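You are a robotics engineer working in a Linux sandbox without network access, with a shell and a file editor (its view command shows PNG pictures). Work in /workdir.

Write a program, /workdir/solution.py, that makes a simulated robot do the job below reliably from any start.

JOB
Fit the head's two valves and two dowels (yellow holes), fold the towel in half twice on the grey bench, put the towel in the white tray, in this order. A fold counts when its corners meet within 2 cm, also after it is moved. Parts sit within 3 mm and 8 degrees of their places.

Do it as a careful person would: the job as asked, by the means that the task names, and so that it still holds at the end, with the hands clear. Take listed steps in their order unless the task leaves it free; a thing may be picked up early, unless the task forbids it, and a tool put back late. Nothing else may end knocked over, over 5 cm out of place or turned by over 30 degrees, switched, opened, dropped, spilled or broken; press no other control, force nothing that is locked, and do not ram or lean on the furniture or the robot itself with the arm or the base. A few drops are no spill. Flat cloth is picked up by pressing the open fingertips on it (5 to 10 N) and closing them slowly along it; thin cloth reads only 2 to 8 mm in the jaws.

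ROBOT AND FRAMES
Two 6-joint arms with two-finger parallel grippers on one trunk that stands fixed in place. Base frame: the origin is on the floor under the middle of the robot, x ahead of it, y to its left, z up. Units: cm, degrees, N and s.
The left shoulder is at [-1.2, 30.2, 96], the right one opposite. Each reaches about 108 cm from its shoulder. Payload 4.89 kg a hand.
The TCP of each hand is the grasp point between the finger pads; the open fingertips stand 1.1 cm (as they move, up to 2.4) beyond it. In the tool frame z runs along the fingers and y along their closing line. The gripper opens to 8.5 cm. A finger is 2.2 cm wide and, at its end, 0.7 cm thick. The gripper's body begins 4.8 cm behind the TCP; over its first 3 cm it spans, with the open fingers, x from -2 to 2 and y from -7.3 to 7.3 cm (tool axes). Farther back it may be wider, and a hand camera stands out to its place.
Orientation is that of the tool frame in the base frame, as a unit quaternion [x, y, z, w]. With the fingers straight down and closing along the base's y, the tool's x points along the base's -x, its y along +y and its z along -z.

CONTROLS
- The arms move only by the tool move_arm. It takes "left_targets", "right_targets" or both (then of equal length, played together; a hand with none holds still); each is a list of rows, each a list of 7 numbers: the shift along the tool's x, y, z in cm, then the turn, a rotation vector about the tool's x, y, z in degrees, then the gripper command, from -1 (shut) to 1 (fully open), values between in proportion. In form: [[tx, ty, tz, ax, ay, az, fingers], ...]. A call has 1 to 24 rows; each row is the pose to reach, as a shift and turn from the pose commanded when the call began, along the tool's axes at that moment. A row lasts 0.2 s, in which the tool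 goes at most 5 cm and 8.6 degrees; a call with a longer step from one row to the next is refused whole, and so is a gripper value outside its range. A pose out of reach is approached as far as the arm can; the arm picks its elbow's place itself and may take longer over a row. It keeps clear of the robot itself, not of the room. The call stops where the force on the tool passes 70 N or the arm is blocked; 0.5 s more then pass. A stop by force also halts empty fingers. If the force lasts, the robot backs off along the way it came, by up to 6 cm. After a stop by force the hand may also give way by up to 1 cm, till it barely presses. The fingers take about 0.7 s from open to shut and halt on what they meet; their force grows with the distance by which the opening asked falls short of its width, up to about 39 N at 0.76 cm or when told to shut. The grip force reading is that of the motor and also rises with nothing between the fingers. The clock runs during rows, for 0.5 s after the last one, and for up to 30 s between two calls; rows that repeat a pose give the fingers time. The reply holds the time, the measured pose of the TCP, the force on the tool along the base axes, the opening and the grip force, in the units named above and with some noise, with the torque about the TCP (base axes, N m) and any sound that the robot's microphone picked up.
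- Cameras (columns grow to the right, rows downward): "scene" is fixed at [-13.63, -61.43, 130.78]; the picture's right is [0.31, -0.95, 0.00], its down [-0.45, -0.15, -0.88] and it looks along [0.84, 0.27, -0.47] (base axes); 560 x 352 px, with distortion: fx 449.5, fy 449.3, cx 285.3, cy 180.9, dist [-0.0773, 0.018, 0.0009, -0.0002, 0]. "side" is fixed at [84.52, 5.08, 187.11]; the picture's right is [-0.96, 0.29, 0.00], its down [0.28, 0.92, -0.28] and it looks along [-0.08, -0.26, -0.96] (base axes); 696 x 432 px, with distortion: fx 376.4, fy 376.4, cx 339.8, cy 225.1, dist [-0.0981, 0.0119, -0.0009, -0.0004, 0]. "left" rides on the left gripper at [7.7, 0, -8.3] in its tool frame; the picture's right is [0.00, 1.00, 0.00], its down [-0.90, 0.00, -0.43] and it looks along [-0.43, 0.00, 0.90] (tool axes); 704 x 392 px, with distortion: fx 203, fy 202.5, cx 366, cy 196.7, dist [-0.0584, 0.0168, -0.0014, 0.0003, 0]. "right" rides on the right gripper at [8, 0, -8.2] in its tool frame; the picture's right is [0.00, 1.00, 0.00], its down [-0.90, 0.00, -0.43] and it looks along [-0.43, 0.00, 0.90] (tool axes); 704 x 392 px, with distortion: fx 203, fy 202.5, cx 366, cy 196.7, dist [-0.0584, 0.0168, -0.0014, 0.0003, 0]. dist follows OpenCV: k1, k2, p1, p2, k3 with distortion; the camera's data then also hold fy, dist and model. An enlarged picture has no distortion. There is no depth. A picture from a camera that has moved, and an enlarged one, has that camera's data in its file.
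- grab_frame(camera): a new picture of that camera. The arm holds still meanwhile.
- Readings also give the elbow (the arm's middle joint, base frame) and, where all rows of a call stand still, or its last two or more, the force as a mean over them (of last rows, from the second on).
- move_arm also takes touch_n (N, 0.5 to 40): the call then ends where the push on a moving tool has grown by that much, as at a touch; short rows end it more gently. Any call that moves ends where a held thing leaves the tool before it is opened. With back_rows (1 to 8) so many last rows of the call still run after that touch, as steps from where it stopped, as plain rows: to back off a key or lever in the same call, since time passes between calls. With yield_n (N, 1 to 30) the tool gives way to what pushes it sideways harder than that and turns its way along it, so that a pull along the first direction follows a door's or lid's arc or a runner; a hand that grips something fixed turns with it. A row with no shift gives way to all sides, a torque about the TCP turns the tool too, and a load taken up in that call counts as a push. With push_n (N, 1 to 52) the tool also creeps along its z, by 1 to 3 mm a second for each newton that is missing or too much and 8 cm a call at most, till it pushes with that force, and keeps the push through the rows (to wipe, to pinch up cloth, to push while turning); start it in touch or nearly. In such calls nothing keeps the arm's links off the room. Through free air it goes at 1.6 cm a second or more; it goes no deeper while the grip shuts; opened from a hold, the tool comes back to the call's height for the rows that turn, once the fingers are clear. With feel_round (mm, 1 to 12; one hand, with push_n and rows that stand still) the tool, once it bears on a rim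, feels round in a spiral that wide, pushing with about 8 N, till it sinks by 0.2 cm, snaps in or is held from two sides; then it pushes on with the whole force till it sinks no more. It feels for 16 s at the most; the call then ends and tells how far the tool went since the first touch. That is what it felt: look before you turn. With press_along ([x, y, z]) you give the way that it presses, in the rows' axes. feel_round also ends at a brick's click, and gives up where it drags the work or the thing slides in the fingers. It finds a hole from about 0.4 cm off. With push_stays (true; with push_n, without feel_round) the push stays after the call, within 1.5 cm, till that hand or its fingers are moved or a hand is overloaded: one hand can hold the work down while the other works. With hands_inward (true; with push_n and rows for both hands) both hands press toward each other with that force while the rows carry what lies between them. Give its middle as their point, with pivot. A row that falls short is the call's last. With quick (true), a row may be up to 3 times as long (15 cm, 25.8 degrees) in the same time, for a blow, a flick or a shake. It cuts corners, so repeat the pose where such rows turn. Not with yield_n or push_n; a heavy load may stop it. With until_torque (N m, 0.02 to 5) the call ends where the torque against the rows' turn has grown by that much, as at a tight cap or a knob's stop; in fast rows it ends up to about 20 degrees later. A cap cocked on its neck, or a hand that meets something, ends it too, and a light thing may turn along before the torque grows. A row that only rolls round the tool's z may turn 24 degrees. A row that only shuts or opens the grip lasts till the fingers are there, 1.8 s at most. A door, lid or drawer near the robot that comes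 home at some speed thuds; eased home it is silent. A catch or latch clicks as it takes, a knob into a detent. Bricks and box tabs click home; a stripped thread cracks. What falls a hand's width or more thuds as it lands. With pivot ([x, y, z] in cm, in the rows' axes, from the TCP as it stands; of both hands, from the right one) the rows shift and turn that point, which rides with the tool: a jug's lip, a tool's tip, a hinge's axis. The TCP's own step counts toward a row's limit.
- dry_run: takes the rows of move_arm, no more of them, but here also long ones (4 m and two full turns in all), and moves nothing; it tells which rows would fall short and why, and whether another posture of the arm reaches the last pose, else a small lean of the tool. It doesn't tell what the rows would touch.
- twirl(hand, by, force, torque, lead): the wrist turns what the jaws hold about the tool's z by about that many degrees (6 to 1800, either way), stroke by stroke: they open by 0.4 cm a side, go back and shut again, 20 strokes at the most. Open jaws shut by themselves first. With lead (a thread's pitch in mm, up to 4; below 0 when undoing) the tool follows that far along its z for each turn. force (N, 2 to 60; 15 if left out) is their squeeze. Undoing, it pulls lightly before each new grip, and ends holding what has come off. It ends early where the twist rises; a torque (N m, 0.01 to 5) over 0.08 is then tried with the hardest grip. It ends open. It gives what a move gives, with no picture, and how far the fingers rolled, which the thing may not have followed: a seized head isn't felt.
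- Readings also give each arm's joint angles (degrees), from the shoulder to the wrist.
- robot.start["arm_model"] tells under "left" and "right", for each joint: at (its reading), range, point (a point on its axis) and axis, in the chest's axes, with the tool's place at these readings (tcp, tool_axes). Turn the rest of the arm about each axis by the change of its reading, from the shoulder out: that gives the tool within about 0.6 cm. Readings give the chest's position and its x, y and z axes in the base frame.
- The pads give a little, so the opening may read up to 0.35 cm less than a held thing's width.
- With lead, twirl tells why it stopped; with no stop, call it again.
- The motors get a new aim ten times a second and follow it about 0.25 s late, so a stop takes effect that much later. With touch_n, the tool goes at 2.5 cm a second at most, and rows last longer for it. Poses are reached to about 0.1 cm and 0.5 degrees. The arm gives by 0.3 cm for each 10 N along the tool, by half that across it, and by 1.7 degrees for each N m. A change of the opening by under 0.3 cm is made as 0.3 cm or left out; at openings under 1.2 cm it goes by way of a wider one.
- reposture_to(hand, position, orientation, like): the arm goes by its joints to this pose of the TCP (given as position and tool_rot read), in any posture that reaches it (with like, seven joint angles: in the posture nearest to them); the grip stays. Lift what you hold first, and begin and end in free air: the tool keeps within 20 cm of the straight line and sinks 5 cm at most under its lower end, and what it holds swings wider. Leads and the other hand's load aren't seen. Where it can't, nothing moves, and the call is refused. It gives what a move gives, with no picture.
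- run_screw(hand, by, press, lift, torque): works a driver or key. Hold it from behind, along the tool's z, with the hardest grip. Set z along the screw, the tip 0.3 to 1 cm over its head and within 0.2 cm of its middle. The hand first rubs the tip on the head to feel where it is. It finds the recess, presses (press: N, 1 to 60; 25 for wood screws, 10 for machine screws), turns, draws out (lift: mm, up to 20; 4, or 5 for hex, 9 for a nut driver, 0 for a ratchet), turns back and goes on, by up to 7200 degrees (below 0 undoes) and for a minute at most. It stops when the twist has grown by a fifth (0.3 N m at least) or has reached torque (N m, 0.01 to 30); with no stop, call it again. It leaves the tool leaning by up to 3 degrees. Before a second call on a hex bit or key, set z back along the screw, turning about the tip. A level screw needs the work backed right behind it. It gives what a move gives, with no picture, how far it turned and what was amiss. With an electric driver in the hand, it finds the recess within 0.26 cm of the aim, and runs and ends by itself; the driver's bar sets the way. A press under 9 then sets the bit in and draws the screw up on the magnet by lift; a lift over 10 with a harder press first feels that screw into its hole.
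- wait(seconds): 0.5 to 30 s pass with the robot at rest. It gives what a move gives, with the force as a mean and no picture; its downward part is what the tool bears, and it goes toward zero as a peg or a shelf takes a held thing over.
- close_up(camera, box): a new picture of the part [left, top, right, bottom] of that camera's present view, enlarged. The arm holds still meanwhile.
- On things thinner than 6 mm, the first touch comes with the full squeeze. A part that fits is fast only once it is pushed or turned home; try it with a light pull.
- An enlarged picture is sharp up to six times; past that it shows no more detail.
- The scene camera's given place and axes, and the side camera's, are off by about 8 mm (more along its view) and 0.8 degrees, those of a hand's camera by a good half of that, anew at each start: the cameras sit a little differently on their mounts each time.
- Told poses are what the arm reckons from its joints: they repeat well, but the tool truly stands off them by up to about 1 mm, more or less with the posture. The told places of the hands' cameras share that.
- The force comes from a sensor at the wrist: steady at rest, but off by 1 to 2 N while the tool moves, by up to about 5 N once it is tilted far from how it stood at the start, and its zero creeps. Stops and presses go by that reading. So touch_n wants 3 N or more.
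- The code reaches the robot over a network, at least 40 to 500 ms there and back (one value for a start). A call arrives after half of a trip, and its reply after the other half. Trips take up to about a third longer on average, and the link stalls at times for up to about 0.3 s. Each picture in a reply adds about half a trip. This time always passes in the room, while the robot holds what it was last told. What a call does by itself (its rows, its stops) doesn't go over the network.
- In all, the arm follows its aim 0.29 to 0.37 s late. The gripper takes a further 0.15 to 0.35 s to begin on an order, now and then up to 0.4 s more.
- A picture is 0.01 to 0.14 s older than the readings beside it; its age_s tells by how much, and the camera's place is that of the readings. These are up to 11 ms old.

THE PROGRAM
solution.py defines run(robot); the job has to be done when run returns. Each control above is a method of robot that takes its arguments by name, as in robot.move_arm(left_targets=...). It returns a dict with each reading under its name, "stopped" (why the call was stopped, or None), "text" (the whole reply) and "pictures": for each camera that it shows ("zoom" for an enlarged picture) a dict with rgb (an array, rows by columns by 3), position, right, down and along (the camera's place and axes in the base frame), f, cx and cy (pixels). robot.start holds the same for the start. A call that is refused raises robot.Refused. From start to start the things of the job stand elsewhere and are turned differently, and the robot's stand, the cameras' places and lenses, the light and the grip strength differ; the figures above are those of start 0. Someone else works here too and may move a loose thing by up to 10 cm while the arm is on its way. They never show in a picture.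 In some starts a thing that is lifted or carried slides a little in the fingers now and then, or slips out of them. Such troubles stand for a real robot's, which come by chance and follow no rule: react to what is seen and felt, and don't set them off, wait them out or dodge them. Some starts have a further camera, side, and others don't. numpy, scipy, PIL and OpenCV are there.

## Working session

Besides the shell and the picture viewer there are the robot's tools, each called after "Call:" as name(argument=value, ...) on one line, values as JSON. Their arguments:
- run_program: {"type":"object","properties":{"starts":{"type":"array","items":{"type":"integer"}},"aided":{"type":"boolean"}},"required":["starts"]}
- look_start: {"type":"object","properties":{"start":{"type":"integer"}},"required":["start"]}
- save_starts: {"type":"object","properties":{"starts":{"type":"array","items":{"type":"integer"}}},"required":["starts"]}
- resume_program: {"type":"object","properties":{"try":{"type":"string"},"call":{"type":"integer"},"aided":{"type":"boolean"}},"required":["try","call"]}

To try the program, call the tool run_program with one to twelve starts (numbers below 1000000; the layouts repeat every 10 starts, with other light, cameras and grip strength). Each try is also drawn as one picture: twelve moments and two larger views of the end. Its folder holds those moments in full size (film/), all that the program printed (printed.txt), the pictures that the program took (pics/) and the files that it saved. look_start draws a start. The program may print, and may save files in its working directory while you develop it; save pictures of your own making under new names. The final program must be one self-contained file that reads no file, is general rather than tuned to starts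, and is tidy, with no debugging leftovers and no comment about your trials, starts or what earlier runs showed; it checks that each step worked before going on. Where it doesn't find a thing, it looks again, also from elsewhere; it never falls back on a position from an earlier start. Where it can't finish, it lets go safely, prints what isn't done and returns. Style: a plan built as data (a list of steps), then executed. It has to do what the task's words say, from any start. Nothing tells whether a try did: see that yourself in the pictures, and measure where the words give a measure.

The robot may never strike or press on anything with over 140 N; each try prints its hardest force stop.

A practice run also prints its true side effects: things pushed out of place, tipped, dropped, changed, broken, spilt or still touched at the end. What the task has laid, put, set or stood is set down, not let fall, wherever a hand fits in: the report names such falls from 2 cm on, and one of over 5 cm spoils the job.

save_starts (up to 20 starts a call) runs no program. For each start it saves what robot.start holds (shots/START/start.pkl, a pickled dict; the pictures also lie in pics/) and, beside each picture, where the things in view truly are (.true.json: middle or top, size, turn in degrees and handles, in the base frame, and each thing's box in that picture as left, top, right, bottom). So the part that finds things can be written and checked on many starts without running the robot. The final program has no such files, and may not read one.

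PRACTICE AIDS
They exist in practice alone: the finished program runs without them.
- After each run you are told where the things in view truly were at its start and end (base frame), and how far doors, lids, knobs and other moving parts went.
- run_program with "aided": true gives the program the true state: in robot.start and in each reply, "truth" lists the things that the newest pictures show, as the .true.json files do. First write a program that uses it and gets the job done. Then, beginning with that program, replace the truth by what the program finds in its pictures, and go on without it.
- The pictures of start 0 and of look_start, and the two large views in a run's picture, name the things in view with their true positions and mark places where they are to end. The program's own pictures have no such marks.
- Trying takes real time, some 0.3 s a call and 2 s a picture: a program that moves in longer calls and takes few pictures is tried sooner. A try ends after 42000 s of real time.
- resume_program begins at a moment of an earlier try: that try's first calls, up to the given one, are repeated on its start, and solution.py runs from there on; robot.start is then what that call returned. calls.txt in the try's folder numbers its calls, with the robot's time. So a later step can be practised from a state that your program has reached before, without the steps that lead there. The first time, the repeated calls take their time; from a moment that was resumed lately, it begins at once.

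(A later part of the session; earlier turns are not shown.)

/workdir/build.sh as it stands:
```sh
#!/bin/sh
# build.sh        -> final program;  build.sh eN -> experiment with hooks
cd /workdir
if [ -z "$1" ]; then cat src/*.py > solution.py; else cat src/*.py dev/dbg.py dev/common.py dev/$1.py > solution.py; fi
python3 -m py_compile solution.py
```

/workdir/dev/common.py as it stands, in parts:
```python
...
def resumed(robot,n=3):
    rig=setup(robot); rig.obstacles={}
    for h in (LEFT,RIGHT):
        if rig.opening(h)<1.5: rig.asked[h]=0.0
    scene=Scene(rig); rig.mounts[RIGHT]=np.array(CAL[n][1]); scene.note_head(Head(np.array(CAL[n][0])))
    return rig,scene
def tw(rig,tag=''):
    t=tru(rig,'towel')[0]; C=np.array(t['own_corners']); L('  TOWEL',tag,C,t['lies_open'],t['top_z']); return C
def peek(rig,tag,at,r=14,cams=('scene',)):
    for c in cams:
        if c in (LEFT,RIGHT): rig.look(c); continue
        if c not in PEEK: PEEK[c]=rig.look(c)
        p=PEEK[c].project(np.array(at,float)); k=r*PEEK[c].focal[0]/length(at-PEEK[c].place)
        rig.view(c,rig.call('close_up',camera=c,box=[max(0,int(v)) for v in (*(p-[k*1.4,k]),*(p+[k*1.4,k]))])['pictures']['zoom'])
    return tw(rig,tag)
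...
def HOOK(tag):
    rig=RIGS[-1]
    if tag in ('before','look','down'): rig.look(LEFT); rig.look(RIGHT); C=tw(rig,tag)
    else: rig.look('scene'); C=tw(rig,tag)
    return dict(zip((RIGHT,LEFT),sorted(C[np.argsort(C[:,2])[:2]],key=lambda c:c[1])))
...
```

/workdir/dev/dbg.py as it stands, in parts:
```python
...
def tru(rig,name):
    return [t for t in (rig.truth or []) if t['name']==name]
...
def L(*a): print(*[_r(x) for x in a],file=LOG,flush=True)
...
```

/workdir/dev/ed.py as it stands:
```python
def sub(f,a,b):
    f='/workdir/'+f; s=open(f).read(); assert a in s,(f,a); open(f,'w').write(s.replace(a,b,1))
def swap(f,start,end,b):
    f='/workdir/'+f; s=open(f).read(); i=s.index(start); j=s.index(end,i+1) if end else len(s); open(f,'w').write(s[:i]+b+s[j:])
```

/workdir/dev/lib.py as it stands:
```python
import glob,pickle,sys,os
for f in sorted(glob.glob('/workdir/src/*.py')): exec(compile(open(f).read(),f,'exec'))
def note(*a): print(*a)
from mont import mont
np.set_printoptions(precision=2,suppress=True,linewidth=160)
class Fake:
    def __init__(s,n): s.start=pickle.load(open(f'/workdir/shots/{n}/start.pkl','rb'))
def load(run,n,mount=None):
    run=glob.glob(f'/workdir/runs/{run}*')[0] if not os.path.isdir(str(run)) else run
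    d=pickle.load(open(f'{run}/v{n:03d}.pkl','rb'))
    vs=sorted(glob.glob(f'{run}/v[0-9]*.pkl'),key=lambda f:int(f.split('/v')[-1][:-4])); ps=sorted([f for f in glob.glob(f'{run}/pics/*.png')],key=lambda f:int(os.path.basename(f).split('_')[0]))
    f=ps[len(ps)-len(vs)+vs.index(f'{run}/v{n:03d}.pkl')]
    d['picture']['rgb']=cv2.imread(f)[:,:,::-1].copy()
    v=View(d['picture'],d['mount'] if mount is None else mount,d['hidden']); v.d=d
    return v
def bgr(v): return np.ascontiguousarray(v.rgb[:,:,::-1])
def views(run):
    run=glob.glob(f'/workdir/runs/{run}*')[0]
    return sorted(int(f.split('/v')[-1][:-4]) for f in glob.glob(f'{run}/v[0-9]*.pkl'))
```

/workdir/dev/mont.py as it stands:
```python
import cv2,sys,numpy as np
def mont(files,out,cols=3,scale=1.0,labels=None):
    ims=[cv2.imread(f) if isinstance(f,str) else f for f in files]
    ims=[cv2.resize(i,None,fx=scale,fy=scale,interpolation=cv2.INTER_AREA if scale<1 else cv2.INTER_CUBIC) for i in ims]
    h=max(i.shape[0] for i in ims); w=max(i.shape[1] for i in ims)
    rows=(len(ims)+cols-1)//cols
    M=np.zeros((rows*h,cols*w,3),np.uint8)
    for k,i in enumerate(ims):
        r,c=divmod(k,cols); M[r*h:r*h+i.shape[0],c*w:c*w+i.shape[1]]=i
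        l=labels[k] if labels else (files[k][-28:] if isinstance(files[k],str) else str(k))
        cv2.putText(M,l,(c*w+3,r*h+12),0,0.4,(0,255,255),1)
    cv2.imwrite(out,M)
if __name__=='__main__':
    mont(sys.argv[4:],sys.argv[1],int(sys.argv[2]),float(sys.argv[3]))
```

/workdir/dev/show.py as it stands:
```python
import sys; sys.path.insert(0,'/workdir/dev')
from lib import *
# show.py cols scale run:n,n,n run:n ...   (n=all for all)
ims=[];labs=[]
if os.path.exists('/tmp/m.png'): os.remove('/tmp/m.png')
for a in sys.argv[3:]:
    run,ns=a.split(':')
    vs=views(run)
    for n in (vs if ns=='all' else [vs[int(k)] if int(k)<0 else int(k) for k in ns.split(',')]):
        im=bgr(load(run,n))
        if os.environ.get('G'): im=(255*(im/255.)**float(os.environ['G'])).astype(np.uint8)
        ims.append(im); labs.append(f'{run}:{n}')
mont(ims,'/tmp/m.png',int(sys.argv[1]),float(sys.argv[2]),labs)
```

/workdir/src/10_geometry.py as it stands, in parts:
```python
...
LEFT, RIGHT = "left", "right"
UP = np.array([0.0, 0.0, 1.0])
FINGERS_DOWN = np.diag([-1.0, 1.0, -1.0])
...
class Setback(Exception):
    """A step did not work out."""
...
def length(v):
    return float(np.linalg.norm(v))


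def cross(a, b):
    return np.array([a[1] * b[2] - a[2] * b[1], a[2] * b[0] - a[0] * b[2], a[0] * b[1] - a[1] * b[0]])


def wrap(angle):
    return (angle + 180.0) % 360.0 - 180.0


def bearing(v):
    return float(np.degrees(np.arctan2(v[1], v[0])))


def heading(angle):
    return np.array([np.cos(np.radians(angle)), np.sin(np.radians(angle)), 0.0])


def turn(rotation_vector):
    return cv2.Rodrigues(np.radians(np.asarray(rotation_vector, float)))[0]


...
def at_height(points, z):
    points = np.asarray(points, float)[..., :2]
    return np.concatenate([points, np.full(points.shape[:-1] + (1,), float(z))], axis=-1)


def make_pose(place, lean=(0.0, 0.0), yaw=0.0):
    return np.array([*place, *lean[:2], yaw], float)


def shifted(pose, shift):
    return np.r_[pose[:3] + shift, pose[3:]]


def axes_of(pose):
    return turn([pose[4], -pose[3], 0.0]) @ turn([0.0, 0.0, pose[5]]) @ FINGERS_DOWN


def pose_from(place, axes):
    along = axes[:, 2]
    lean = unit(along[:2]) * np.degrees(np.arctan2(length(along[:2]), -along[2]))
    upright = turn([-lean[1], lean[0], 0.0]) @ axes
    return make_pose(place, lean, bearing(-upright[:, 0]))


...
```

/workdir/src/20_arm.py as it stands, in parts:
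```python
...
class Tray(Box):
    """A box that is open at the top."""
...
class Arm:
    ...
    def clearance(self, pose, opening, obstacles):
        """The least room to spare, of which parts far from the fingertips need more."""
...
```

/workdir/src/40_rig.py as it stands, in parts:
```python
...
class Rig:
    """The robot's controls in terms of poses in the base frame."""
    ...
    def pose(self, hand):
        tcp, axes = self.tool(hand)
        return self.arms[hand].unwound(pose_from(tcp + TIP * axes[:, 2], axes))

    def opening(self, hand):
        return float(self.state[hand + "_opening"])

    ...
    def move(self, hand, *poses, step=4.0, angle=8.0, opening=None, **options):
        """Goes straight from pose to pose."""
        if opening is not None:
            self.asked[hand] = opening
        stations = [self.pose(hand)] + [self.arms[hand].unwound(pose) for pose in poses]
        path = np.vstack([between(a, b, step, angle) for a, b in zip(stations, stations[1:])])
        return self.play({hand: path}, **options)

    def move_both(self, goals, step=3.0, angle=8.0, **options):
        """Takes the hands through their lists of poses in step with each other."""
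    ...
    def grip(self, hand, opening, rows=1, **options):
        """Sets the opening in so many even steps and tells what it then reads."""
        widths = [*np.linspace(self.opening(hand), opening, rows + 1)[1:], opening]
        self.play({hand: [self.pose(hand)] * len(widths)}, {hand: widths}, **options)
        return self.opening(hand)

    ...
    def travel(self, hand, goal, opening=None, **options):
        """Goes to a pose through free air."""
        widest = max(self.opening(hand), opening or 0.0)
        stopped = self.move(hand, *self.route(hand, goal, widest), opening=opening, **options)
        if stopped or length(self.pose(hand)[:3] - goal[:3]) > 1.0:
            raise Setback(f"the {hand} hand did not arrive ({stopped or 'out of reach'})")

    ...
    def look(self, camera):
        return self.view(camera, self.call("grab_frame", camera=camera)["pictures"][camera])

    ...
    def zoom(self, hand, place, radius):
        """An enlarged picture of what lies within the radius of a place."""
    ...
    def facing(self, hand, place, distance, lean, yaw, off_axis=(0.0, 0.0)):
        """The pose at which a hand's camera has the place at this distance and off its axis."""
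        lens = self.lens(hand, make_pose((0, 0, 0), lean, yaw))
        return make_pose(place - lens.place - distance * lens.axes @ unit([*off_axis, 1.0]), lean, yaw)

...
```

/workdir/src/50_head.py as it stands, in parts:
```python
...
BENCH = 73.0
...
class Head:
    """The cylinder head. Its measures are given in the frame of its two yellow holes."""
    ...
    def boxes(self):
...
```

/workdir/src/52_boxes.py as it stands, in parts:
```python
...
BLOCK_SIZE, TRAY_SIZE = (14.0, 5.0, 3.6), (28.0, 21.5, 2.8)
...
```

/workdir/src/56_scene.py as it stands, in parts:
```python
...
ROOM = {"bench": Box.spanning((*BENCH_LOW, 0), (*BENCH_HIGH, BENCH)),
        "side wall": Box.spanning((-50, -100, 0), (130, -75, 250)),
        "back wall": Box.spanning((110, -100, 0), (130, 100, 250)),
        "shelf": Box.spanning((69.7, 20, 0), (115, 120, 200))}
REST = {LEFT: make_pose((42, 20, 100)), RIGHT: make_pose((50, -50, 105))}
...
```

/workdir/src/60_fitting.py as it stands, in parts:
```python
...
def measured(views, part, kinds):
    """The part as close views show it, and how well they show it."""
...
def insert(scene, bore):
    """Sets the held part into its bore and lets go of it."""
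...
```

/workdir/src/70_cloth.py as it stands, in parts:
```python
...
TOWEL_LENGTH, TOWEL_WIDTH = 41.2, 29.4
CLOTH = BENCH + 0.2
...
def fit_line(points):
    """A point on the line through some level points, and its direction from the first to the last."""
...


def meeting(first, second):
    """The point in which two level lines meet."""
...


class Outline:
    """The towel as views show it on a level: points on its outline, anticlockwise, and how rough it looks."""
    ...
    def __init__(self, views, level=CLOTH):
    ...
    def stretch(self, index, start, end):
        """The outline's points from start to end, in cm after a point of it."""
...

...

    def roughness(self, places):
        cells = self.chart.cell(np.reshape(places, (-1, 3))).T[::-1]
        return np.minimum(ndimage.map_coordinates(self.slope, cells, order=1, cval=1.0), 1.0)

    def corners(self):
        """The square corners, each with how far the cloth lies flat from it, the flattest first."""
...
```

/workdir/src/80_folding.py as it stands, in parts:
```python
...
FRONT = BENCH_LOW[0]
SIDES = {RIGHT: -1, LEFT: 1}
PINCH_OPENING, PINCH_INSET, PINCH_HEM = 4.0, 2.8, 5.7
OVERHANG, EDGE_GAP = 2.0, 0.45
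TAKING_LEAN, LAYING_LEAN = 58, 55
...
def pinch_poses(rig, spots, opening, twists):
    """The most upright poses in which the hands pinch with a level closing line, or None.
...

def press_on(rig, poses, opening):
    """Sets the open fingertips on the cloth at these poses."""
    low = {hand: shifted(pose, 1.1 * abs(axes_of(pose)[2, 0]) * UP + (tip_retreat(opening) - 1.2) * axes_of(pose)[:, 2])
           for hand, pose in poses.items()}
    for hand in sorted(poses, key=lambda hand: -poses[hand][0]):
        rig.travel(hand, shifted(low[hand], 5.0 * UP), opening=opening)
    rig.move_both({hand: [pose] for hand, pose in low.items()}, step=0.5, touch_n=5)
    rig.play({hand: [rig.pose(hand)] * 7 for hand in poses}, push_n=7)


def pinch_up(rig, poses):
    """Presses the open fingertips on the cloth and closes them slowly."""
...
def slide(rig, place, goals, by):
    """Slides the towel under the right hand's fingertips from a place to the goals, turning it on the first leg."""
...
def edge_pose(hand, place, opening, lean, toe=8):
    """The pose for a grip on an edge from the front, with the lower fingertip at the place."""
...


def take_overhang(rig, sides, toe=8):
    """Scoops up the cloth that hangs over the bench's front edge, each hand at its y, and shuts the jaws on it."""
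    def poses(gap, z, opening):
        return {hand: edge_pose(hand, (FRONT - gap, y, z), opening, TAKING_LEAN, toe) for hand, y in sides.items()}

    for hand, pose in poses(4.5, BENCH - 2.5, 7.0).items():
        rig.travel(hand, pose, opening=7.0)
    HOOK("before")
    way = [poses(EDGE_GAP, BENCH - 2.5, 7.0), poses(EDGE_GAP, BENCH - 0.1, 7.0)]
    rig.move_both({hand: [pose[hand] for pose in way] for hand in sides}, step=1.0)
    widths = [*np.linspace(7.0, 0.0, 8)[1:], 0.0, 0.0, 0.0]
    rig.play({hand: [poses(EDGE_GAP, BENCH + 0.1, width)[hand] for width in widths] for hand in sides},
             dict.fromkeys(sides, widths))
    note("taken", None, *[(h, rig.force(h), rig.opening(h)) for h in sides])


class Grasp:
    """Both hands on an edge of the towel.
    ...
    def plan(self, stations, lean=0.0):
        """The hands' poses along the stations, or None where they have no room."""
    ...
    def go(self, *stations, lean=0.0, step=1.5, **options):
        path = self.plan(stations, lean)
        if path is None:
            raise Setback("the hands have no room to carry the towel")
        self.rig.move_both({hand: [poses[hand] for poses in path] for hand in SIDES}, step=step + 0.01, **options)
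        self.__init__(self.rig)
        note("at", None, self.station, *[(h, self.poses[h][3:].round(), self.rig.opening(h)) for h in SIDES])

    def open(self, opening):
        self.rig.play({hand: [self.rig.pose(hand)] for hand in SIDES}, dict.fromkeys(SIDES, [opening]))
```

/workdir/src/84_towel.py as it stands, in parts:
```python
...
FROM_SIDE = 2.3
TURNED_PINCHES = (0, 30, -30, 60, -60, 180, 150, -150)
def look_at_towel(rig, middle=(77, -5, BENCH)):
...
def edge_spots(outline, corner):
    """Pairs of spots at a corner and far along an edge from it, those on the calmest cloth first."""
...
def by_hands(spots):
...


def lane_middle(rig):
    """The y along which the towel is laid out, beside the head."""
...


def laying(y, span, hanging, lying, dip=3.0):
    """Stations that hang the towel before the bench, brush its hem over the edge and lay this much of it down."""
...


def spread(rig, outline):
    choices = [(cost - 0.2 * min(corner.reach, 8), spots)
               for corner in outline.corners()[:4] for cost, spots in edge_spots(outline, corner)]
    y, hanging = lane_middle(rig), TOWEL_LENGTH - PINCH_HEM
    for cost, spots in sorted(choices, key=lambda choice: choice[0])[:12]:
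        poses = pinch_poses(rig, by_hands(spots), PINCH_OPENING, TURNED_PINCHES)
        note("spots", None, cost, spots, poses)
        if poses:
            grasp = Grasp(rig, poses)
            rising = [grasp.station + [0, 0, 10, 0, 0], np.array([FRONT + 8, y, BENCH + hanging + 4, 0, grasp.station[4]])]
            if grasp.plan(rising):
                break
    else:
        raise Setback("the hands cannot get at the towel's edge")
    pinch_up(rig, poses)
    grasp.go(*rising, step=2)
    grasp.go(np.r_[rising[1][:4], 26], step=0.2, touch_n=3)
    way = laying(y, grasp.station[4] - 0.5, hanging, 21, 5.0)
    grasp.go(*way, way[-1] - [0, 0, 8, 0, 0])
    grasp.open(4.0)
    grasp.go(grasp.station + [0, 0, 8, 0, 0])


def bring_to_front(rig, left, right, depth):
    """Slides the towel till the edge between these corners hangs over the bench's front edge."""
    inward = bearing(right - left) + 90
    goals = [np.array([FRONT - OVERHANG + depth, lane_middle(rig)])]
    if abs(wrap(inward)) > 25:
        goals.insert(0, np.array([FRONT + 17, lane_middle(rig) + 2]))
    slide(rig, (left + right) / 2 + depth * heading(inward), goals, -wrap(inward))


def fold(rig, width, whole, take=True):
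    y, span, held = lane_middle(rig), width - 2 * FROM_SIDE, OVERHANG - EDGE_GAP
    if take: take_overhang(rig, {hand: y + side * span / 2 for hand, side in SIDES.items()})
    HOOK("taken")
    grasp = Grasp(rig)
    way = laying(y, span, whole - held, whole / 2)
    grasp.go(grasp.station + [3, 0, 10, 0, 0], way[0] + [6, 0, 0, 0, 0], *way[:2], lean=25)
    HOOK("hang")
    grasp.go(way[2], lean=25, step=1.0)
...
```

View /tmp/m.png

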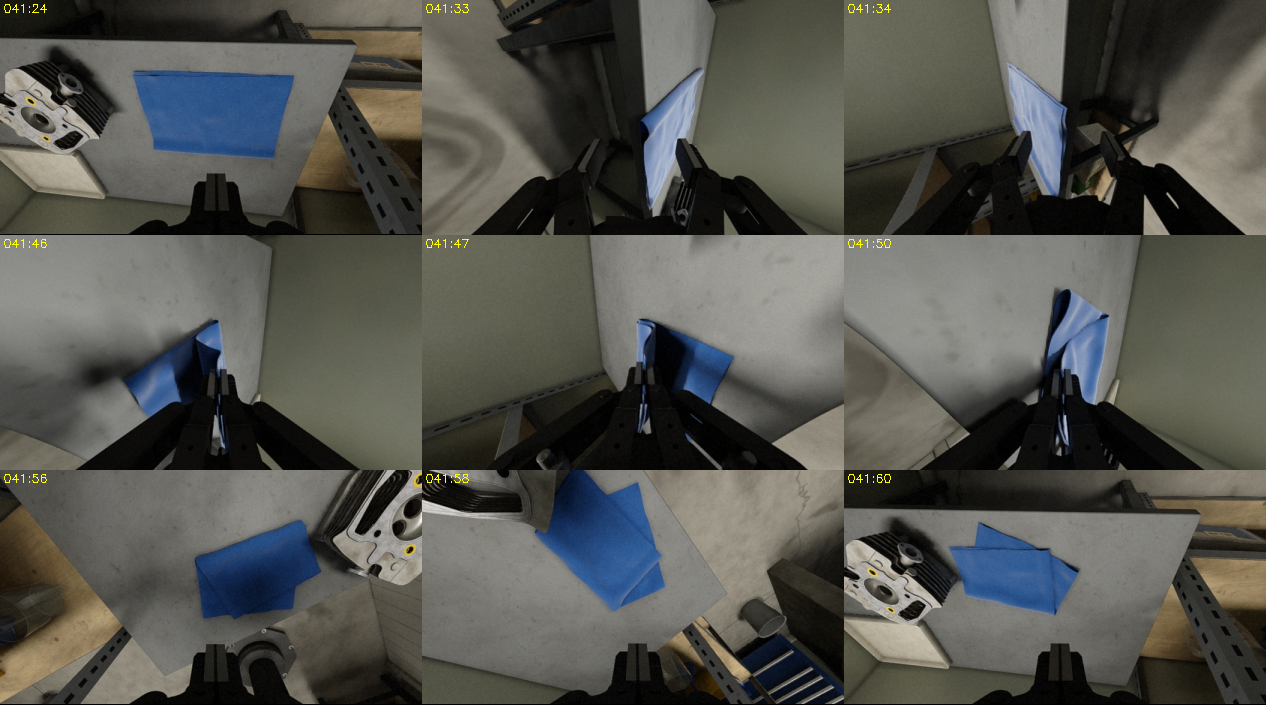

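```bash
cd /workdir
cd dev && python3 - <<'E'
from ed import *
sub('src/70_cloth.py','''    def roughness(self''','''    def extreme(self, toward):
        return self.points[np.argmax(self.points @ heading(toward))]

    def quadrangle(self):
        """The four corners of a folded towel, anticlockwise from the near left one."""
        yaw = wrap(4 * cv2.minAreaRect(self.points[:, :2].astype(np.float32))[2]) / 4
        ends = [np.argmax(self.points @ heading(yaw + angle)) for angle in (135, 225, 315, 45)]
        runs = (np.roll(ends, -1) - ends) % len(self.points) / self.PER_CM
        sides = [fit_line(self.stretch(end, 0.05 * run, 0.95 * run + 0.25)) for end, run in zip(ends, runs)]
        return np.array([meeting(sides[k - 1], sides[k]) for k in range(4)])

    def roughness(self''')
sub('src/80_folding.py','OVERHANG, EDGE_GAP = 2.0, 0.45','EDGE_GAP = 0.45')
sub('src/80_folding.py','    HOOK("before")\n','')
sub('src/80_folding.py','''        self.rig.move_both({hand: [poses[hand] for poses in path] for hand in SIDES}, step=step + 0.01, **options)
        self.__init__(self.rig)
''','''        self.follow(*path, step=step + 0.01, **options)

    def follow(self, *path, **options):
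        self.rig.move_both({hand: [poses[hand] for poses in path] for hand in SIDES}, **options)
        self.__init__(self.rig)
''')
sub('src/80_folding.py','''for h in SIDES])

    def open''','''for h in SIDES])
        for hand in SIDES:
            check_hold(self.rig, hand)

    def open''')
sub('src/80_folding.py','def press_on','''def check_hold(rig, hand):
    if rig.opening(hand) < 0.07:
        raise Setback(f"the {hand} hand has no hold of the towel")


def press_on''')
swap('src/84_towel.py','def spread',None,'''def spread(rig, outline):
    choices = [(cost - 0.2 * min(corner.reach, 8), spots)
               for corner in outline.corners()[:4] for cost, spots in edge_spots(outline, corner)]
    y, hanging = lane_middle(rig), TOWEL_LENGTH - PINCH_HEM
    for cost, spots in sorted(choices, key=lambda choice: choice[0])[:12]:
        poses = pinch_poses(rig, by_hands(spots), PINCH_OPENING, TURNED_PINCHES)
        note("spots", None, cost, spots, poses)
        if poses:
            grasp = Grasp(rig, poses)
            rising = [grasp.station + [0, 0, 10, 0, 0], np.array([FRONT + 8, y, BENCH + hanging + 4, 0, grasp.station[4]])]
            if grasp.plan(rising):
                break
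    else:
        raise Setback("the hands cannot get at the towel's edge")
    pinch_up(rig, poses)
    grasp.go(*rising, step=2)
    grasp.go(np.r_[rising[1][:4], 26], step=0.2, touch_n=3)
    way = laying(y, grasp.station[4] - 0.5, hanging, 18, 5.0)
    grasp.go(*way, way[-1] - [0, 0, 11, 0, 0])
    grasp.open(4.0)
    grasp.go(grasp.station + [0, 0, 8, 0, 0])


def bring_to_front(rig, left, right, depth, overhang):
    """Slides the towel till the edge between these corners hangs over the bench's front edge."""
    inward = bearing(right - left) + 90
    goals = [np.array([FRONT - overhang + depth, lane_middle(rig)])]
    if abs(wrap(inward)) > 25:
        goals.insert(0, np.array([FRONT + 17, lane_middle(rig) + 2]))
    slide(rig, (left + right) / 2 + depth * heading(inward), goals, -wrap(inward))


def edge_poses(left, right, span, inset, height):
    """The hands' poses over the edge between two corners."""
    along = heading(bearing(right - left))
    middle = at_height((left + right) / 2 + inset * cross(UP, along), BENCH + height)
    return {hand: edge_pose(hand, middle - side * span / 2 * along, 0.0, LAYING_LEAN) for hand, side in SIDES.items()}


def near_corner(view, hand):
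    return Outline([view]).extreme(180 - 45 * SIDES[hand])


def align_left_camera(rig, left, right):
    """Corrects the left camera's place by a corner that the right one has measured."""
    rig.travel(RIGHT, REST[RIGHT])
    rig.travel(LEFT, edge_poses(left, right, TOWEL_WIDTH - 2 * FROM_SIDE, 6.5, 7.0)[LEFT], opening=0.0)
    view = rig.look(LEFT)
    rig.mounts[LEFT][:3] += (left - near_corner(view, LEFT)) @ view.axes
    note("left mount", None, rig.mounts[LEFT])


def fold(rig, left, right, whole, depth, overhang):
    y, span, held = lane_middle(rig), length(right - left) - 2 * FROM_SIDE, overhang - EDGE_GAP
    bring_to_front(rig, left, right, depth, overhang)
    take_overhang(rig, {hand: y + side * span / 2 for hand, side in SIDES.items()})
    HOOK("taken")
    grasp = Grasp(rig)
    way = laying(y, span, whole - held, whole / 2)
    grasp.go(grasp.station + [3, 0, 10, 0, 0], way[0] + [6, 0, 0, 0, 0], *way[:2], lean=25)
    grasp.go(*way[2:], lean=25, step=1.0)
    grasp.follow(edge_poses(*at_height([(FRONT + 5, y + 1), (FRONT + 5, y - 1)], CLOTH), span, held + 5.5, 7.0), step=1.0)
    tips = [near_corner(rig.look(hand), hand) for hand in (LEFT, RIGHT)]
    note("tips", None, tips); tw(rig)
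    grasp.follow(edge_poses(*tips, span, held + 1.3, 3.0), edge_poses(*tips, span, held - 0.1, 1.5), step=0.5)
    grasp.open(1.3)
    grasp.follow(*({hand: shifted(pose, back) for hand, pose in grasp.poses.items()}
                   for back in ((-4, 0, 0.5), (-7, 0, 5))), step=0.7)


def stow(rig, left, right, depth):
    overhang, tray = 3.0, rig.obstacles["tray"]
    hanging = depth - overhang + EDGE_GAP
    bring_to_front(rig, left, right, depth / 2 + 1, overhang)
    take_overhang(rig, {RIGHT: lane_middle(rig)}, toe=0)
    HOOK("taken")
    ahead = wrap(2 * (tray.yaw + 90)) / 2

    def over(along, height, lean):
        return make_pose(at_height(tray.middle + along * heading(ahead), BENCH + Tray.FLOOR + height), lean * heading(ahead), ahead + 90)
    start = rig.pose(RIGHT)
    high = make_pose(start[:3] + (10, 0, hanging + 5), (30, 0), 90)
    beside = make_pose((tray.middle[0] + 2, *high[1:3]), (30, 0), 90)
    L(rig.move(RIGHT, high, beside, step=1.5))
    peek(rig, "hang", beside[:3] - 5 * UP, 12)
    L(rig.move(RIGHT, over(depth / 2 - 3, hanging + 5, 30), over(depth / 2 - 3, hanging - 1, 30), step=1.5))
    peek(rig, "touch", tray.middle + 5 * UP, 12)
    L(rig.move(RIGHT, over(depth / 2 - hanging + 1.8, 3.5, 40), over(depth / 2 - hanging + 0.6, 1.5, 40), step=0.7))
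    peek(rig, "laid", tray.middle + 5 * UP, 12)
    L(rig.clearance(RIGHT, rig.pose(RIGHT), 2.0))
    rig.grip(RIGHT, 2.0)
    rig.move(RIGHT, shifted(rig.pose(RIGHT), -6 * axes_of(rig.pose(RIGHT))[:, 2] - 2 * heading(ahead)), step=0.7)
''')
E
cat > e31.py <<'E'
def quad(rig,at=(72,-6,BENCH)):
    o=look_at_towel(rig,at); q=o.quadrangle(); tw(rig); note('quad',None,q[:,:2],[length(q[k]-q[k-1]) for k in range(4)]); return q
def run(robot):
    rig,scene=resumed(robot,0)
    t=tru(rig,'white tray')[0]; rig.obstacles['tray']=Tray((*t['top'][:2],BENCH+1.4),TRAY_SIZE,t['yaw'])
    q=quad(rig)
    fold(rig,q[3],q[0],TOWEL_WIDTH,TOWEL_WIDTH/2,2.5)
    q=quad(rig)
    stow(rig,q[0],q[1],length(q[2]-q[1]))
    rig.travel(RIGHT,rig.facing(RIGHT,rig.obstacles['tray'].middle,35,(20,-8),0,(0,-0.2))); rig.look(RIGHT); tw(rig)
E
cd .. && ./build.sh e31; grep -n close_up runs/041*/calls.txt | tail -4
```

```text
93:93 189.3 s close_up
125:125 252.4 s close_up
127:127 256.2 s close_up
129:129 258.9 s close_up
```

Call:
resume_program(try="041_start0", call=93, aided=true)

```text
start 0: the program ran to its end; ended at 319 s after 59 calls; force stops 0; side effects: none; picture: runs/042_start0/film.png
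truly, at the start (base frame, cm): scraped cylinder head middle [69.5, -38.2, 78.0], turned -144.0 degrees; big lapped valve middle [66.7, -69.8, 73.8], turned 112.0 degrees; small lapped valve middle [75.7, -69.7, 73.7], turned 166.0 degrees; dowel sleeve middle [63.4, -57.9, 77.6], turned -94.0 degrees; dowel sleeve middle [63.1, -61.3, 77.6], turned -94.0 degrees; towel middle [84.3, -5.0, 74.8], its own corners [[82.3, -8.0, 73.1], [85.6, -15.5, 75.6], [96.4, -8.4, 73.1], [78.0, 8.6, 73.1]], 30% lying open; grey bench top [83.4, -28.8, 73.0], turned -90.0 degrees; white tray top [96.5, -58.4, 73.4], turned -89.0 degrees; valve block middle [68.0, -59.9, 75.2], turned -94.0 degrees
truly, at the end (base frame, cm): scraped cylinder head middle [69.5, -38.2, 78.0], turned -144.0 degrees; big lapped valve middle [66.7, -69.8, 73.8], turned 112.0 degrees; small lapped valve middle [75.7, -69.7, 73.7], turned 166.0 degrees; dowel sleeve middle [63.4, -57.9, 77.6], turned -94.0 degrees; dowel sleeve middle [63.1, -61.3, 77.6], turned -94.0 degrees; towel middle [96.4, -57.7, 74.7], its own corners [[90.4, -61.0, 73.5], [92.3, -54.2, 73.5], [89.5, -56.4, 73.5], [92.4, -57.6, 73.5]], 19% lying open; grey bench top [83.4, -28.8, 73.0], turned -90.0 degrees; white tray top [96.5, -58.4, 73.4], turned -89.0 degrees; white tray middle [96.5, -58.4, 74.4], turned -89.0 degrees; valve block middle [68.0, -59.9, 75.2], turned -94.0 degrees
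```

```bash
cd /workdir && cat runs/042*/log.txt | grep -v ' at ' | cut -c1-260; tail -1 runs/042*/calls.txt; python3 dev/show.py 3 0.6 042:-9,-7,-4,-3,-2,-1
```

```text
  TOWEL  [[62.3, 8.4, 73.4], [63.1, -21.1, 73.4], [62.3, -20.7, 73.5], [62.1, 8.7, 73.2]] 0.52 74.5
7 198s quad [[62.17, 8.54], [62.17, -21.06], [82.67, -20.82], [82.68, 8.89]] [20.51, 29.6, 20.5, 29.71]
17 227s taken ['right', [0.8, 0.0, 7.3], 0.28] ['left', [-2.1, 3.2, 5.6], 0.25]
  TOWEL taken [[55.2, -16.5, 74.8], [84.4, -16.4, 73.4], [84.0, -17.2, 73.5], [55.0, -16.7, 74.7]] 0.51 74.8
25 246s tips [[62.33, 3.23, 73.2], [63.03, -16.69, 73.2]]
  TOWEL  [[68.1, -16.5, 81.5], [63.3, -16.9, 73.1], [62.8, -16.8, 73.2], [68.0, -16.7, 81.5]] 0.28 81.5
  TOWEL  [[62.5, -16.9, 73.7], [63.0, -16.8, 73.1], [62.5, -16.7, 73.2], [62.3, -17.1, 73.5]] 0.27 74.7
35 269s quad [[62.3, 3.47], [62.3, -17.14], [77.21, -16.78], [76.76, 3.96]] [14.47, 20.61, 14.91, 20.74]
43 288s taken ['right', [0.1, -0.3, 9.6], 0.4]
  TOWEL taken [[54.5, -16.5, 73.5], [55.0, -16.5, 72.7], [54.5, -16.4, 72.7], [54.3, -16.7, 73.1]] 0.25 75.3
None
  TOWEL hang [[91.6, -8.4, 89.2], [92.0, -4.7, 86.0], [91.9, -5.2, 87.3], [90.9, -6.2, 87.6]] 0.12 93.3
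None
  TOWEL touch [[94.7, -59.7, 82.3], [94.0, -56.9, 80.3], [94.0, -57.1, 81.5], [93.4, -58.8, 81.0]] 0.13 87.3
None
  TOWEL laid [[90.2, -60.8, 73.5], [92.5, -54.2, 73.5], [89.6, -56.2, 73.5], [92.6, -57.6, 73.5]] 0.19 77.7
-0.08
  TOWEL  [[90.4, -61.0, 73.5], [92.3, -54.2, 73.5], [89.5, -56.4, 73.5], [92.4, -57.6, 73.5]] 0.19 77.5
152 318.6 s grab_frame
```

View /tmp/m.png

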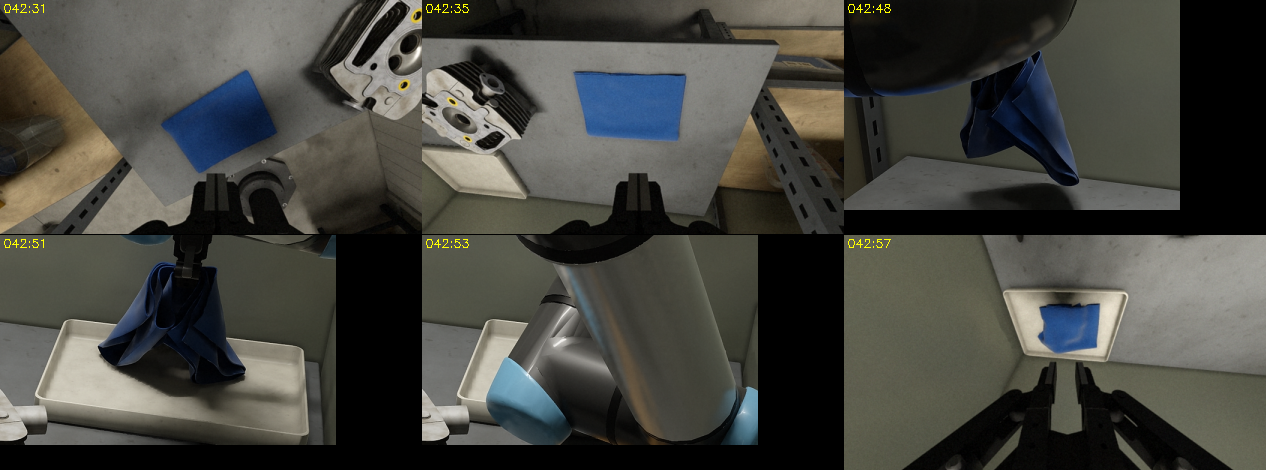

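```bash
cd /workdir
cat > dev/e32.py <<'E'
def run(robot):
    rig,scene=resumed(robot,0)
    rig.obstacles['tray']=Tray((96.5,-58.4,BENCH+1.4),TRAY_SIZE,-89)
    q=at_height([[62.3,3.47],[62.3,-17.14],[77.21,-16.78],[76.76,3.96]],CLOTH)
    stow(rig,q[2],q[3],14.7)
    rig.travel(RIGHT,rig.facing(RIGHT,rig.obstacles['tray'].middle,35,(20,-8),0,(0,-0.2))); rig.zoom(RIGHT,rig.obstacles['tray'].middle,16); tw(rig)
E
sed -i 's/peek(rig, "laid", tray.middle + 5 \* UP, 12)/rig.look(RIGHT); tw(rig, "laid")/' src/84_towel.py; ./build.sh e32
```

```text
(no output)
```

Call:
resume_program(try="042_start0", call=130, aided=true)

```text
start 0: the program ran to its end; ended at 326 s after 26 calls; force stops 0; side effects: none; picture: runs/043_start0/film.png
truly, at the start (base frame, cm): scraped cylinder head middle [69.5, -38.2, 78.0], turned -144.0 degrees; big lapped valve middle [66.7, -69.8, 73.8], turned 112.0 degrees; small lapped valve middle [75.7, -69.7, 73.7], turned 166.0 degrees; dowel sleeve middle [63.4, -57.9, 77.6], turned -94.0 degrees; dowel sleeve middle [63.1, -61.3, 77.6], turned -94.0 degrees; towel middle [84.3, -5.0, 74.8], its own corners [[82.3, -8.0, 73.1], [85.6, -15.5, 75.6], [96.4, -8.4, 73.1], [78.0, 8.6, 73.1]], 30% lying open; grey bench top [83.4, -28.8, 73.0], turned -90.0 degrees; white tray top [96.5, -58.4, 73.4], turned -89.0 degrees; valve block middle [68.0, -59.9, 75.2], turned -94.0 degrees
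truly, at the end (base frame, cm): scraped cylinder head middle [69.5, -38.2, 78.0], turned -144.0 degrees; big lapped valve middle [66.7, -69.8, 73.8], turned 112.0 degrees; small lapped valve middle [75.7, -69.7, 73.7], turned 166.0 degrees; dowel sleeve middle [63.4, -57.9, 77.6], turned -94.0 degrees; dowel sleeve middle [63.1, -61.3, 77.6], turned -94.0 degrees; towel middle [96.2, -58.2, 74.6], its own corners [[99.6, -51.4, 73.5], [95.7, -55.6, 73.5], [97.7, -55.7, 73.6], [98.4, -54.7, 73.5]], 22% lying open; grey bench top [83.4, -28.8, 73.0], turned -90.0 degrees; white tray top [96.5, -58.4, 73.4], turned -89.0 degrees; white tray middle [96.5, -58.4, 74.4], turned -89.0 degrees; valve block middle [68.0, -59.9, 75.2], turned -94.0 degrees
```

```bash
cd /workdir && cat runs/043*/log.txt | grep -v ' at ' | cut -c1-260; tail -1 runs/043*/calls.txt; python3 dev/show.py 4 0.5 043:-4,-3,-2,-1
```

```text
   [7] stopped in row 1 (right hand): the held thing left the tool; the commanded pose is now the measured one {}
10 296s taken ['right', [0.4, 0.1, 4.9], 0.43]
  TOWEL taken [[68.9, 3.5, 73.7], [68.7, 3.5, 73.1], [69.0, 3.4, 73.2], [69.2, 3.7, 73.5]] 0.25 74.8
None
  TOWEL hang [[97.6, -3.0, 76.7], [95.1, -4.3, 75.8], [96.6, -4.2, 75.5], [96.7, -3.4, 75.7]] 0.09 92.9
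None
  TOWEL touch [[99.4, -52.6, 73.5], [96.7, -56.9, 73.6], [98.6, -56.5, 73.5], [99.1, -55.4, 73.5]] 0.12 87.0
None
  TOWEL laid [[99.6, -51.4, 73.5], [95.6, -55.5, 73.5], [97.7, -55.7, 73.6], [98.3, -54.7, 73.5]] 0.21 77.1
-0.16
  TOWEL  [[99.6, -51.4, 73.5], [95.7, -55.6, 73.5], [97.7, -55.7, 73.6], [98.4, -54.7, 73.5]] 0.22 76.9
156 326.1 s close_up
```

View /tmp/m.png

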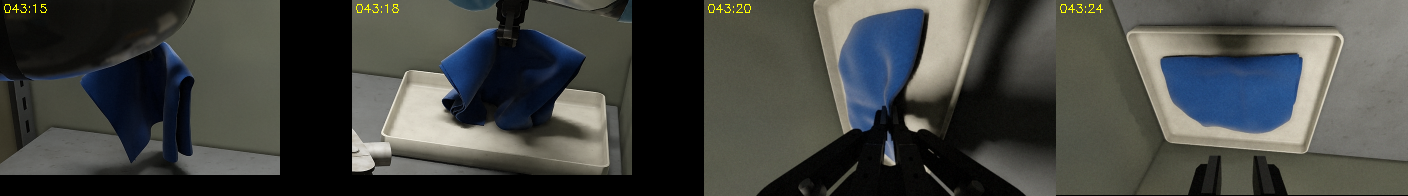

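```bash
cd /workdir
cd dev && python3 - <<'E'
from ed import *
swap('src/84_towel.py','def stow',None,'''def stow(rig, left, right, depth):
    overhang, tray = 3.0, rig.obstacles["tray"]
    hanging = depth - overhang + EDGE_GAP
    bring_to_front(rig, left, right, depth / 2, overhang)
    take_overhang(rig, {RIGHT: lane_middle(rig)}, toe=16)
    HOOK("taken")
    ahead = wrap(2 * (tray.yaw + 90)) / 2

    def over(along, height):
        place = tray.middle + (TRAY_SIZE[0] / 2 - along) * heading(ahead + 90)
        return make_pose(at_height(place, BENCH + Tray.FLOOR + height), 14 * heading(ahead), ahead)
    start = rig.pose(RIGHT)
    high = make_pose(start[:3] + (10, 0, hanging + 5), (0, 14), 90)
    L(rig.move(RIGHT, high, step=1.5))
    peek(rig, "hang", high[:3] - 9 * UP, 13)
    L(rig.move(RIGHT, over(-22, hanging + 5), step=1.5))
    peek(rig, "hang", rig.pose(RIGHT)[:3] - 9 * UP, 13)
    L(rig.move(RIGHT, over(-18, hanging), over(-2, 9), step=1.0))
    peek(rig, "drag", rig.pose(RIGHT)[:3] - 5 * UP, 13)
    L(rig.move(RIGHT, over(6, 9), over(14, 5), over(hanging + 3, 2), step=1.0))
    rig.look(RIGHT); tw(rig, "laid")
    L(rig.clearance(RIGHT, rig.pose(RIGHT), 2.0))
    rig.grip(RIGHT, 3.0)
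    rig.move(RIGHT, over(hanging + 5, 3), over(hanging + 5, 8), step=0.7)
''')
sub('src/80_folding.py','(FRONT - gap, y, z)','(FRONT - gap - 0.02 * (toe - 8), y, z)')
sub('dev/e32.py','stow(rig,q[2],q[3],14.7)','stow(rig,q[3],q[0],20.6)')
E
cd .. && ./build.sh e32
```

```text
(no output)
```

Call:
resume_program(try="042_start0", call=130, aided=true)

```text
start 0: the program ran to its end; ended at 320 s after 28 calls; force stops 0; side effects: none; picture: runs/044_start0/film.png
truly, at the start (base frame, cm): scraped cylinder head middle [69.5, -38.2, 78.0], turned -144.0 degrees; big lapped valve middle [66.7, -69.8, 73.8], turned 112.0 degrees; small lapped valve middle [75.7, -69.7, 73.7], turned 166.0 degrees; dowel sleeve middle [63.4, -57.9, 77.6], turned -94.0 degrees; dowel sleeve middle [63.1, -61.3, 77.6], turned -94.0 degrees; towel middle [84.3, -5.0, 74.8], its own corners [[82.3, -8.0, 73.1], [85.6, -15.5, 75.6], [96.4, -8.4, 73.1], [78.0, 8.6, 73.1]], 30% lying open; grey bench top [83.4, -28.8, 73.0], turned -90.0 degrees; white tray top [96.5, -58.4, 73.4], turned -89.0 degrees; valve block middle [68.0, -59.9, 75.2], turned -94.0 degrees
truly, at the end (base frame, cm): scraped cylinder head middle [69.5, -38.2, 78.0], turned -144.0 degrees; big lapped valve middle [66.7, -69.8, 73.8], turned 112.0 degrees; small lapped valve middle [75.7, -69.7, 73.7], turned 166.0 degrees; dowel sleeve middle [63.4, -57.9, 77.6], turned -94.0 degrees; dowel sleeve middle [63.1, -61.3, 77.6], turned -94.0 degrees; towel middle [95.7, -55.6, 73.8], its own corners [[87.7, -46.7, 73.5], [89.4, -44.9, 74.1], [87.8, -46.2, 74.0], [87.7, -46.2, 73.7]], 26% lying open; grey bench top [83.4, -28.8, 73.0], turned -90.0 degrees; white tray top [96.5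, -58.4, 73.4], turned -89.0 degrees; white tray middle [96.5, -58.4, 74.4], turned -89.0 degrees; valve block middle [68.0, -59.9, 75.2], turned -94.0 degrees
```

```bash
cd /workdir && cat runs/044*/log.txt | grep -v ' at ' | cut -c1-260; tail -1 runs/044*/calls.txt; G=0.7 python3 dev/show.py 3 0.6 044:-5,-4,-3,-2,-1
```

```text
9 291s taken ['right', [0.0, -0.3, 7.8], 0.37]
  TOWEL taken [[74.6, -14.0, 73.7], [74.6, -13.6, 73.1], [74.5, -14.0, 73.2], [74.8, -14.2, 73.5]] 0.26 75.2
None
  TOWEL hang [[67.8, -14.0, 78.4], [65.9, -12.6, 77.4], [66.7, -13.8, 78.2], [67.5, -13.7, 77.9]] 0.05 99.1
None
  TOWEL hang [[88.0, -23.6, 78.8], [89.6, -21.5, 77.8], [88.3, -22.4, 78.7], [88.4, -23.4, 78.3]] 0.05 99.5
None
  TOWEL drag [[88.1, -31.8, 73.1], [90.2, -29.5, 73.6], [88.8, -30.6, 73.5], [88.7, -30.7, 73.2]] 0.16 85.7
   [21] stopped in row 11 (right hand): the arm was blocked (forearm on something outside); the commanded pose is now  {'the right forearm leant on something, up to 77 N': '', 'hardest press of base, trunk or arm so far': '75 N', 'stops so far': 1}
stopped in row 11 (right hand): the arm was blocked (forearm on something outside); the commanded pose is now the measured one
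  TOWEL laid [[87.7, -46.7, 73.5], [89.4, -44.9, 74.1], [87.8, -46.2, 74.0], [87.7, -46.2, 73.7]] 0.2 80.7
0.26
   [23] None {'hardest press of base, trunk or arm so far': '75 N', 'stops so far': 1}
   [24] stopped in row 6 (right hand): the arm was blocked (forearm on something outside); the commanded pose is now t {'the right forearm leant on something, up to 78 N': '', 'hardest press of base, trunk or arm so far': '76 N', 'stops so far': 2}
   [25] None {'the right forearm leant on something, up to 37 N': '', 'hardest press of base, trunk or arm so far': '76 N', 'stops so far': 2}
  TOWEL  [[87.7, -46.7, 73.5], [89.4, -44.9, 74.1], [87.8, -46.2, 74.0], [87.7, -46.2, 73.7]] 0.26 75.3
158 320.1 s close_up
```

View /tmp/m.png

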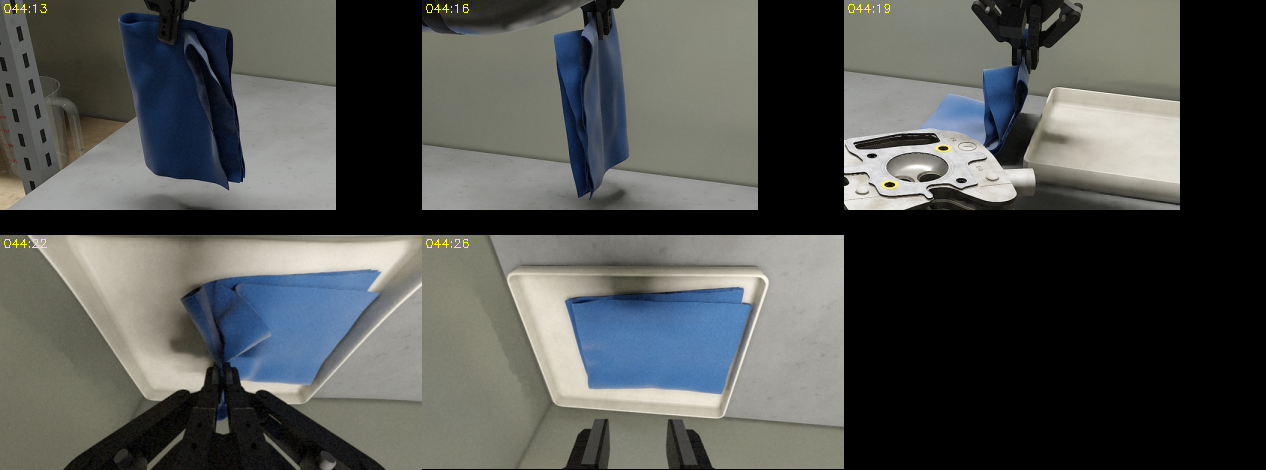

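```bash
cd /workdir
cat > /tmp/h4.py <<'E'
import sys; sys.path.insert(0,'/workdir/dev')
from lib import *
cal=pickle.load(open('/workdir/dev/cal028.pkl','rb'))
for n in range(10):
    rig=Rig(Fake(3)); rig.obstacles.update(ROOM); rig.obstacles.update(Head(cal[n][0]).boxes())
    t=[t for k in views(f'028_start{n}') for t in load(f'028_start{n}',k).d['truth'] if t['name']=='white tray' and 'top' in t][0]
    tray=rig.obstacles['tray']=Tray((*t['top'][:2],BENCH+1.4),TRAY_SIZE,t['yaw']); ahead=wrap(2*(tray.yaw+90))/2
    print(n,t['top'][:2],t['yaw'],end=' ')
    for toe in (5,10,15,20):
        out=[]
        for along,h in ((-10,19),(0,10),(7.5,1.5)):
            ok=[]
            for tilt in range(-10,56,5):
                axes=turn([0,0,ahead])@turn([-tilt,0,0])@turn([0,-toe,0])@FINGERS_DOWN
                p=pose_from(at_height(tray.middle+along*heading(ahead+90)-1.0*heading(ahead),73.4+h),axes)
                if rig.clearance(RIGHT,p,0.5,[LEFT,'tray','bench'])>1.2 and rig.clearance(RIGHT,p,0.5,[LEFT])>0.3: ok.append(tilt)
            out.append((ok[0],ok[-1]) if ok else None)
        print(toe,*out,end=' | ')
    print()
E
python3 /tmp/h4.py
```

```text
0 [96.5, -58.4] -89.0 5 (25, 55) (5, 55) (-10, 40) | 10 (25, 55) (5, 55) (-10, 35) | 15 (25, 55) (5, 55) (-10, 35) | 20 (25, 55) (5, 55) (-10, 30) | 
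1 [96.6, -51.7] -88.0 5 (10, 55) (-10, 55) (-10, 40) | 10 (10, 55) (-10, 55) (-5, 35) | 15 (10, 55) (-10, 55) (15, 35) | 20 (10, 55) (-10, 55) (30, 35) | 
2 [95.7, -53.8] -90.0 5 (15, 55) (-5, 55) (-10, 40) | 10 (15, 55) (-10, 55) (5, 35) | 15 (15, 55) (-10, 55) (30, 35) | 20 (15, 55) (-10, 55) None | 
3 [95.7, -53.8] -90.0 5 (15, 55) (-5, 55) (-10, 30) | 10 (15, 55) (-10, 55) (-10, -5) | 15 (15, 55) (-10, 55) None | 20 (15, 55) (-10, 55) None | 
4 [96.7, -55.9] -91.0 5 (20, 55) (-5, 55) (-10, 40) | 10 (20, 55) (-5, 55) (-10, 35) | 15 (20, 55) (-5, 55) (-10, 35) | 20 (20, 55) (-5, 55) (-10, 35) | 
5 [95.9, -47.5] -90.0 5 (0, 55) (-10, 55) (-10, 40) | 10 (0, 55) (-10, 55) (25, 35) | 15 (0, 55) (-10, 55) (35, 35) | 20 (0, 55) (-10, 55) None | 
6 [94.6, -52.8] -91.0 5 (10, 55) (-10, 55) (-10, 25) | 10 (10, 55) (-10, 55) (-10, 10) | 15 (10, 55) (-10, 55) None | 20 (10, 55) (-10, 55) None | 
7 [97.1, -55.2] -90.0 5 (20, 55) (-5, 55) (-10, 40) | 10 (20, 55) (-5, 55) (-10, 35) | 15 (20, 55) (-5, 55) (-10, 35) | 20 (20, 55) (-5, 55) (-10, 35) | 
8 [96.8, -51.6] -92.0 5 (10, 55) (-10, 55) (-10, 40) | 10 (10, 55) (-10, 55) (-10, 35) | 15 (10, 55) (-10, 55) (5, 35) | 20 (10, 55) (-10, 55) (30, 35) | 
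9 [96.1, -48.6] -89.0 5 (5, 55) (-10, 55) (-10, 40) | 10 (5, 55) (-10, 55) (-10, 35) | 15 (5, 55) (-10, 55) None | 20 (5, 55) (-10, 55) None | 
```

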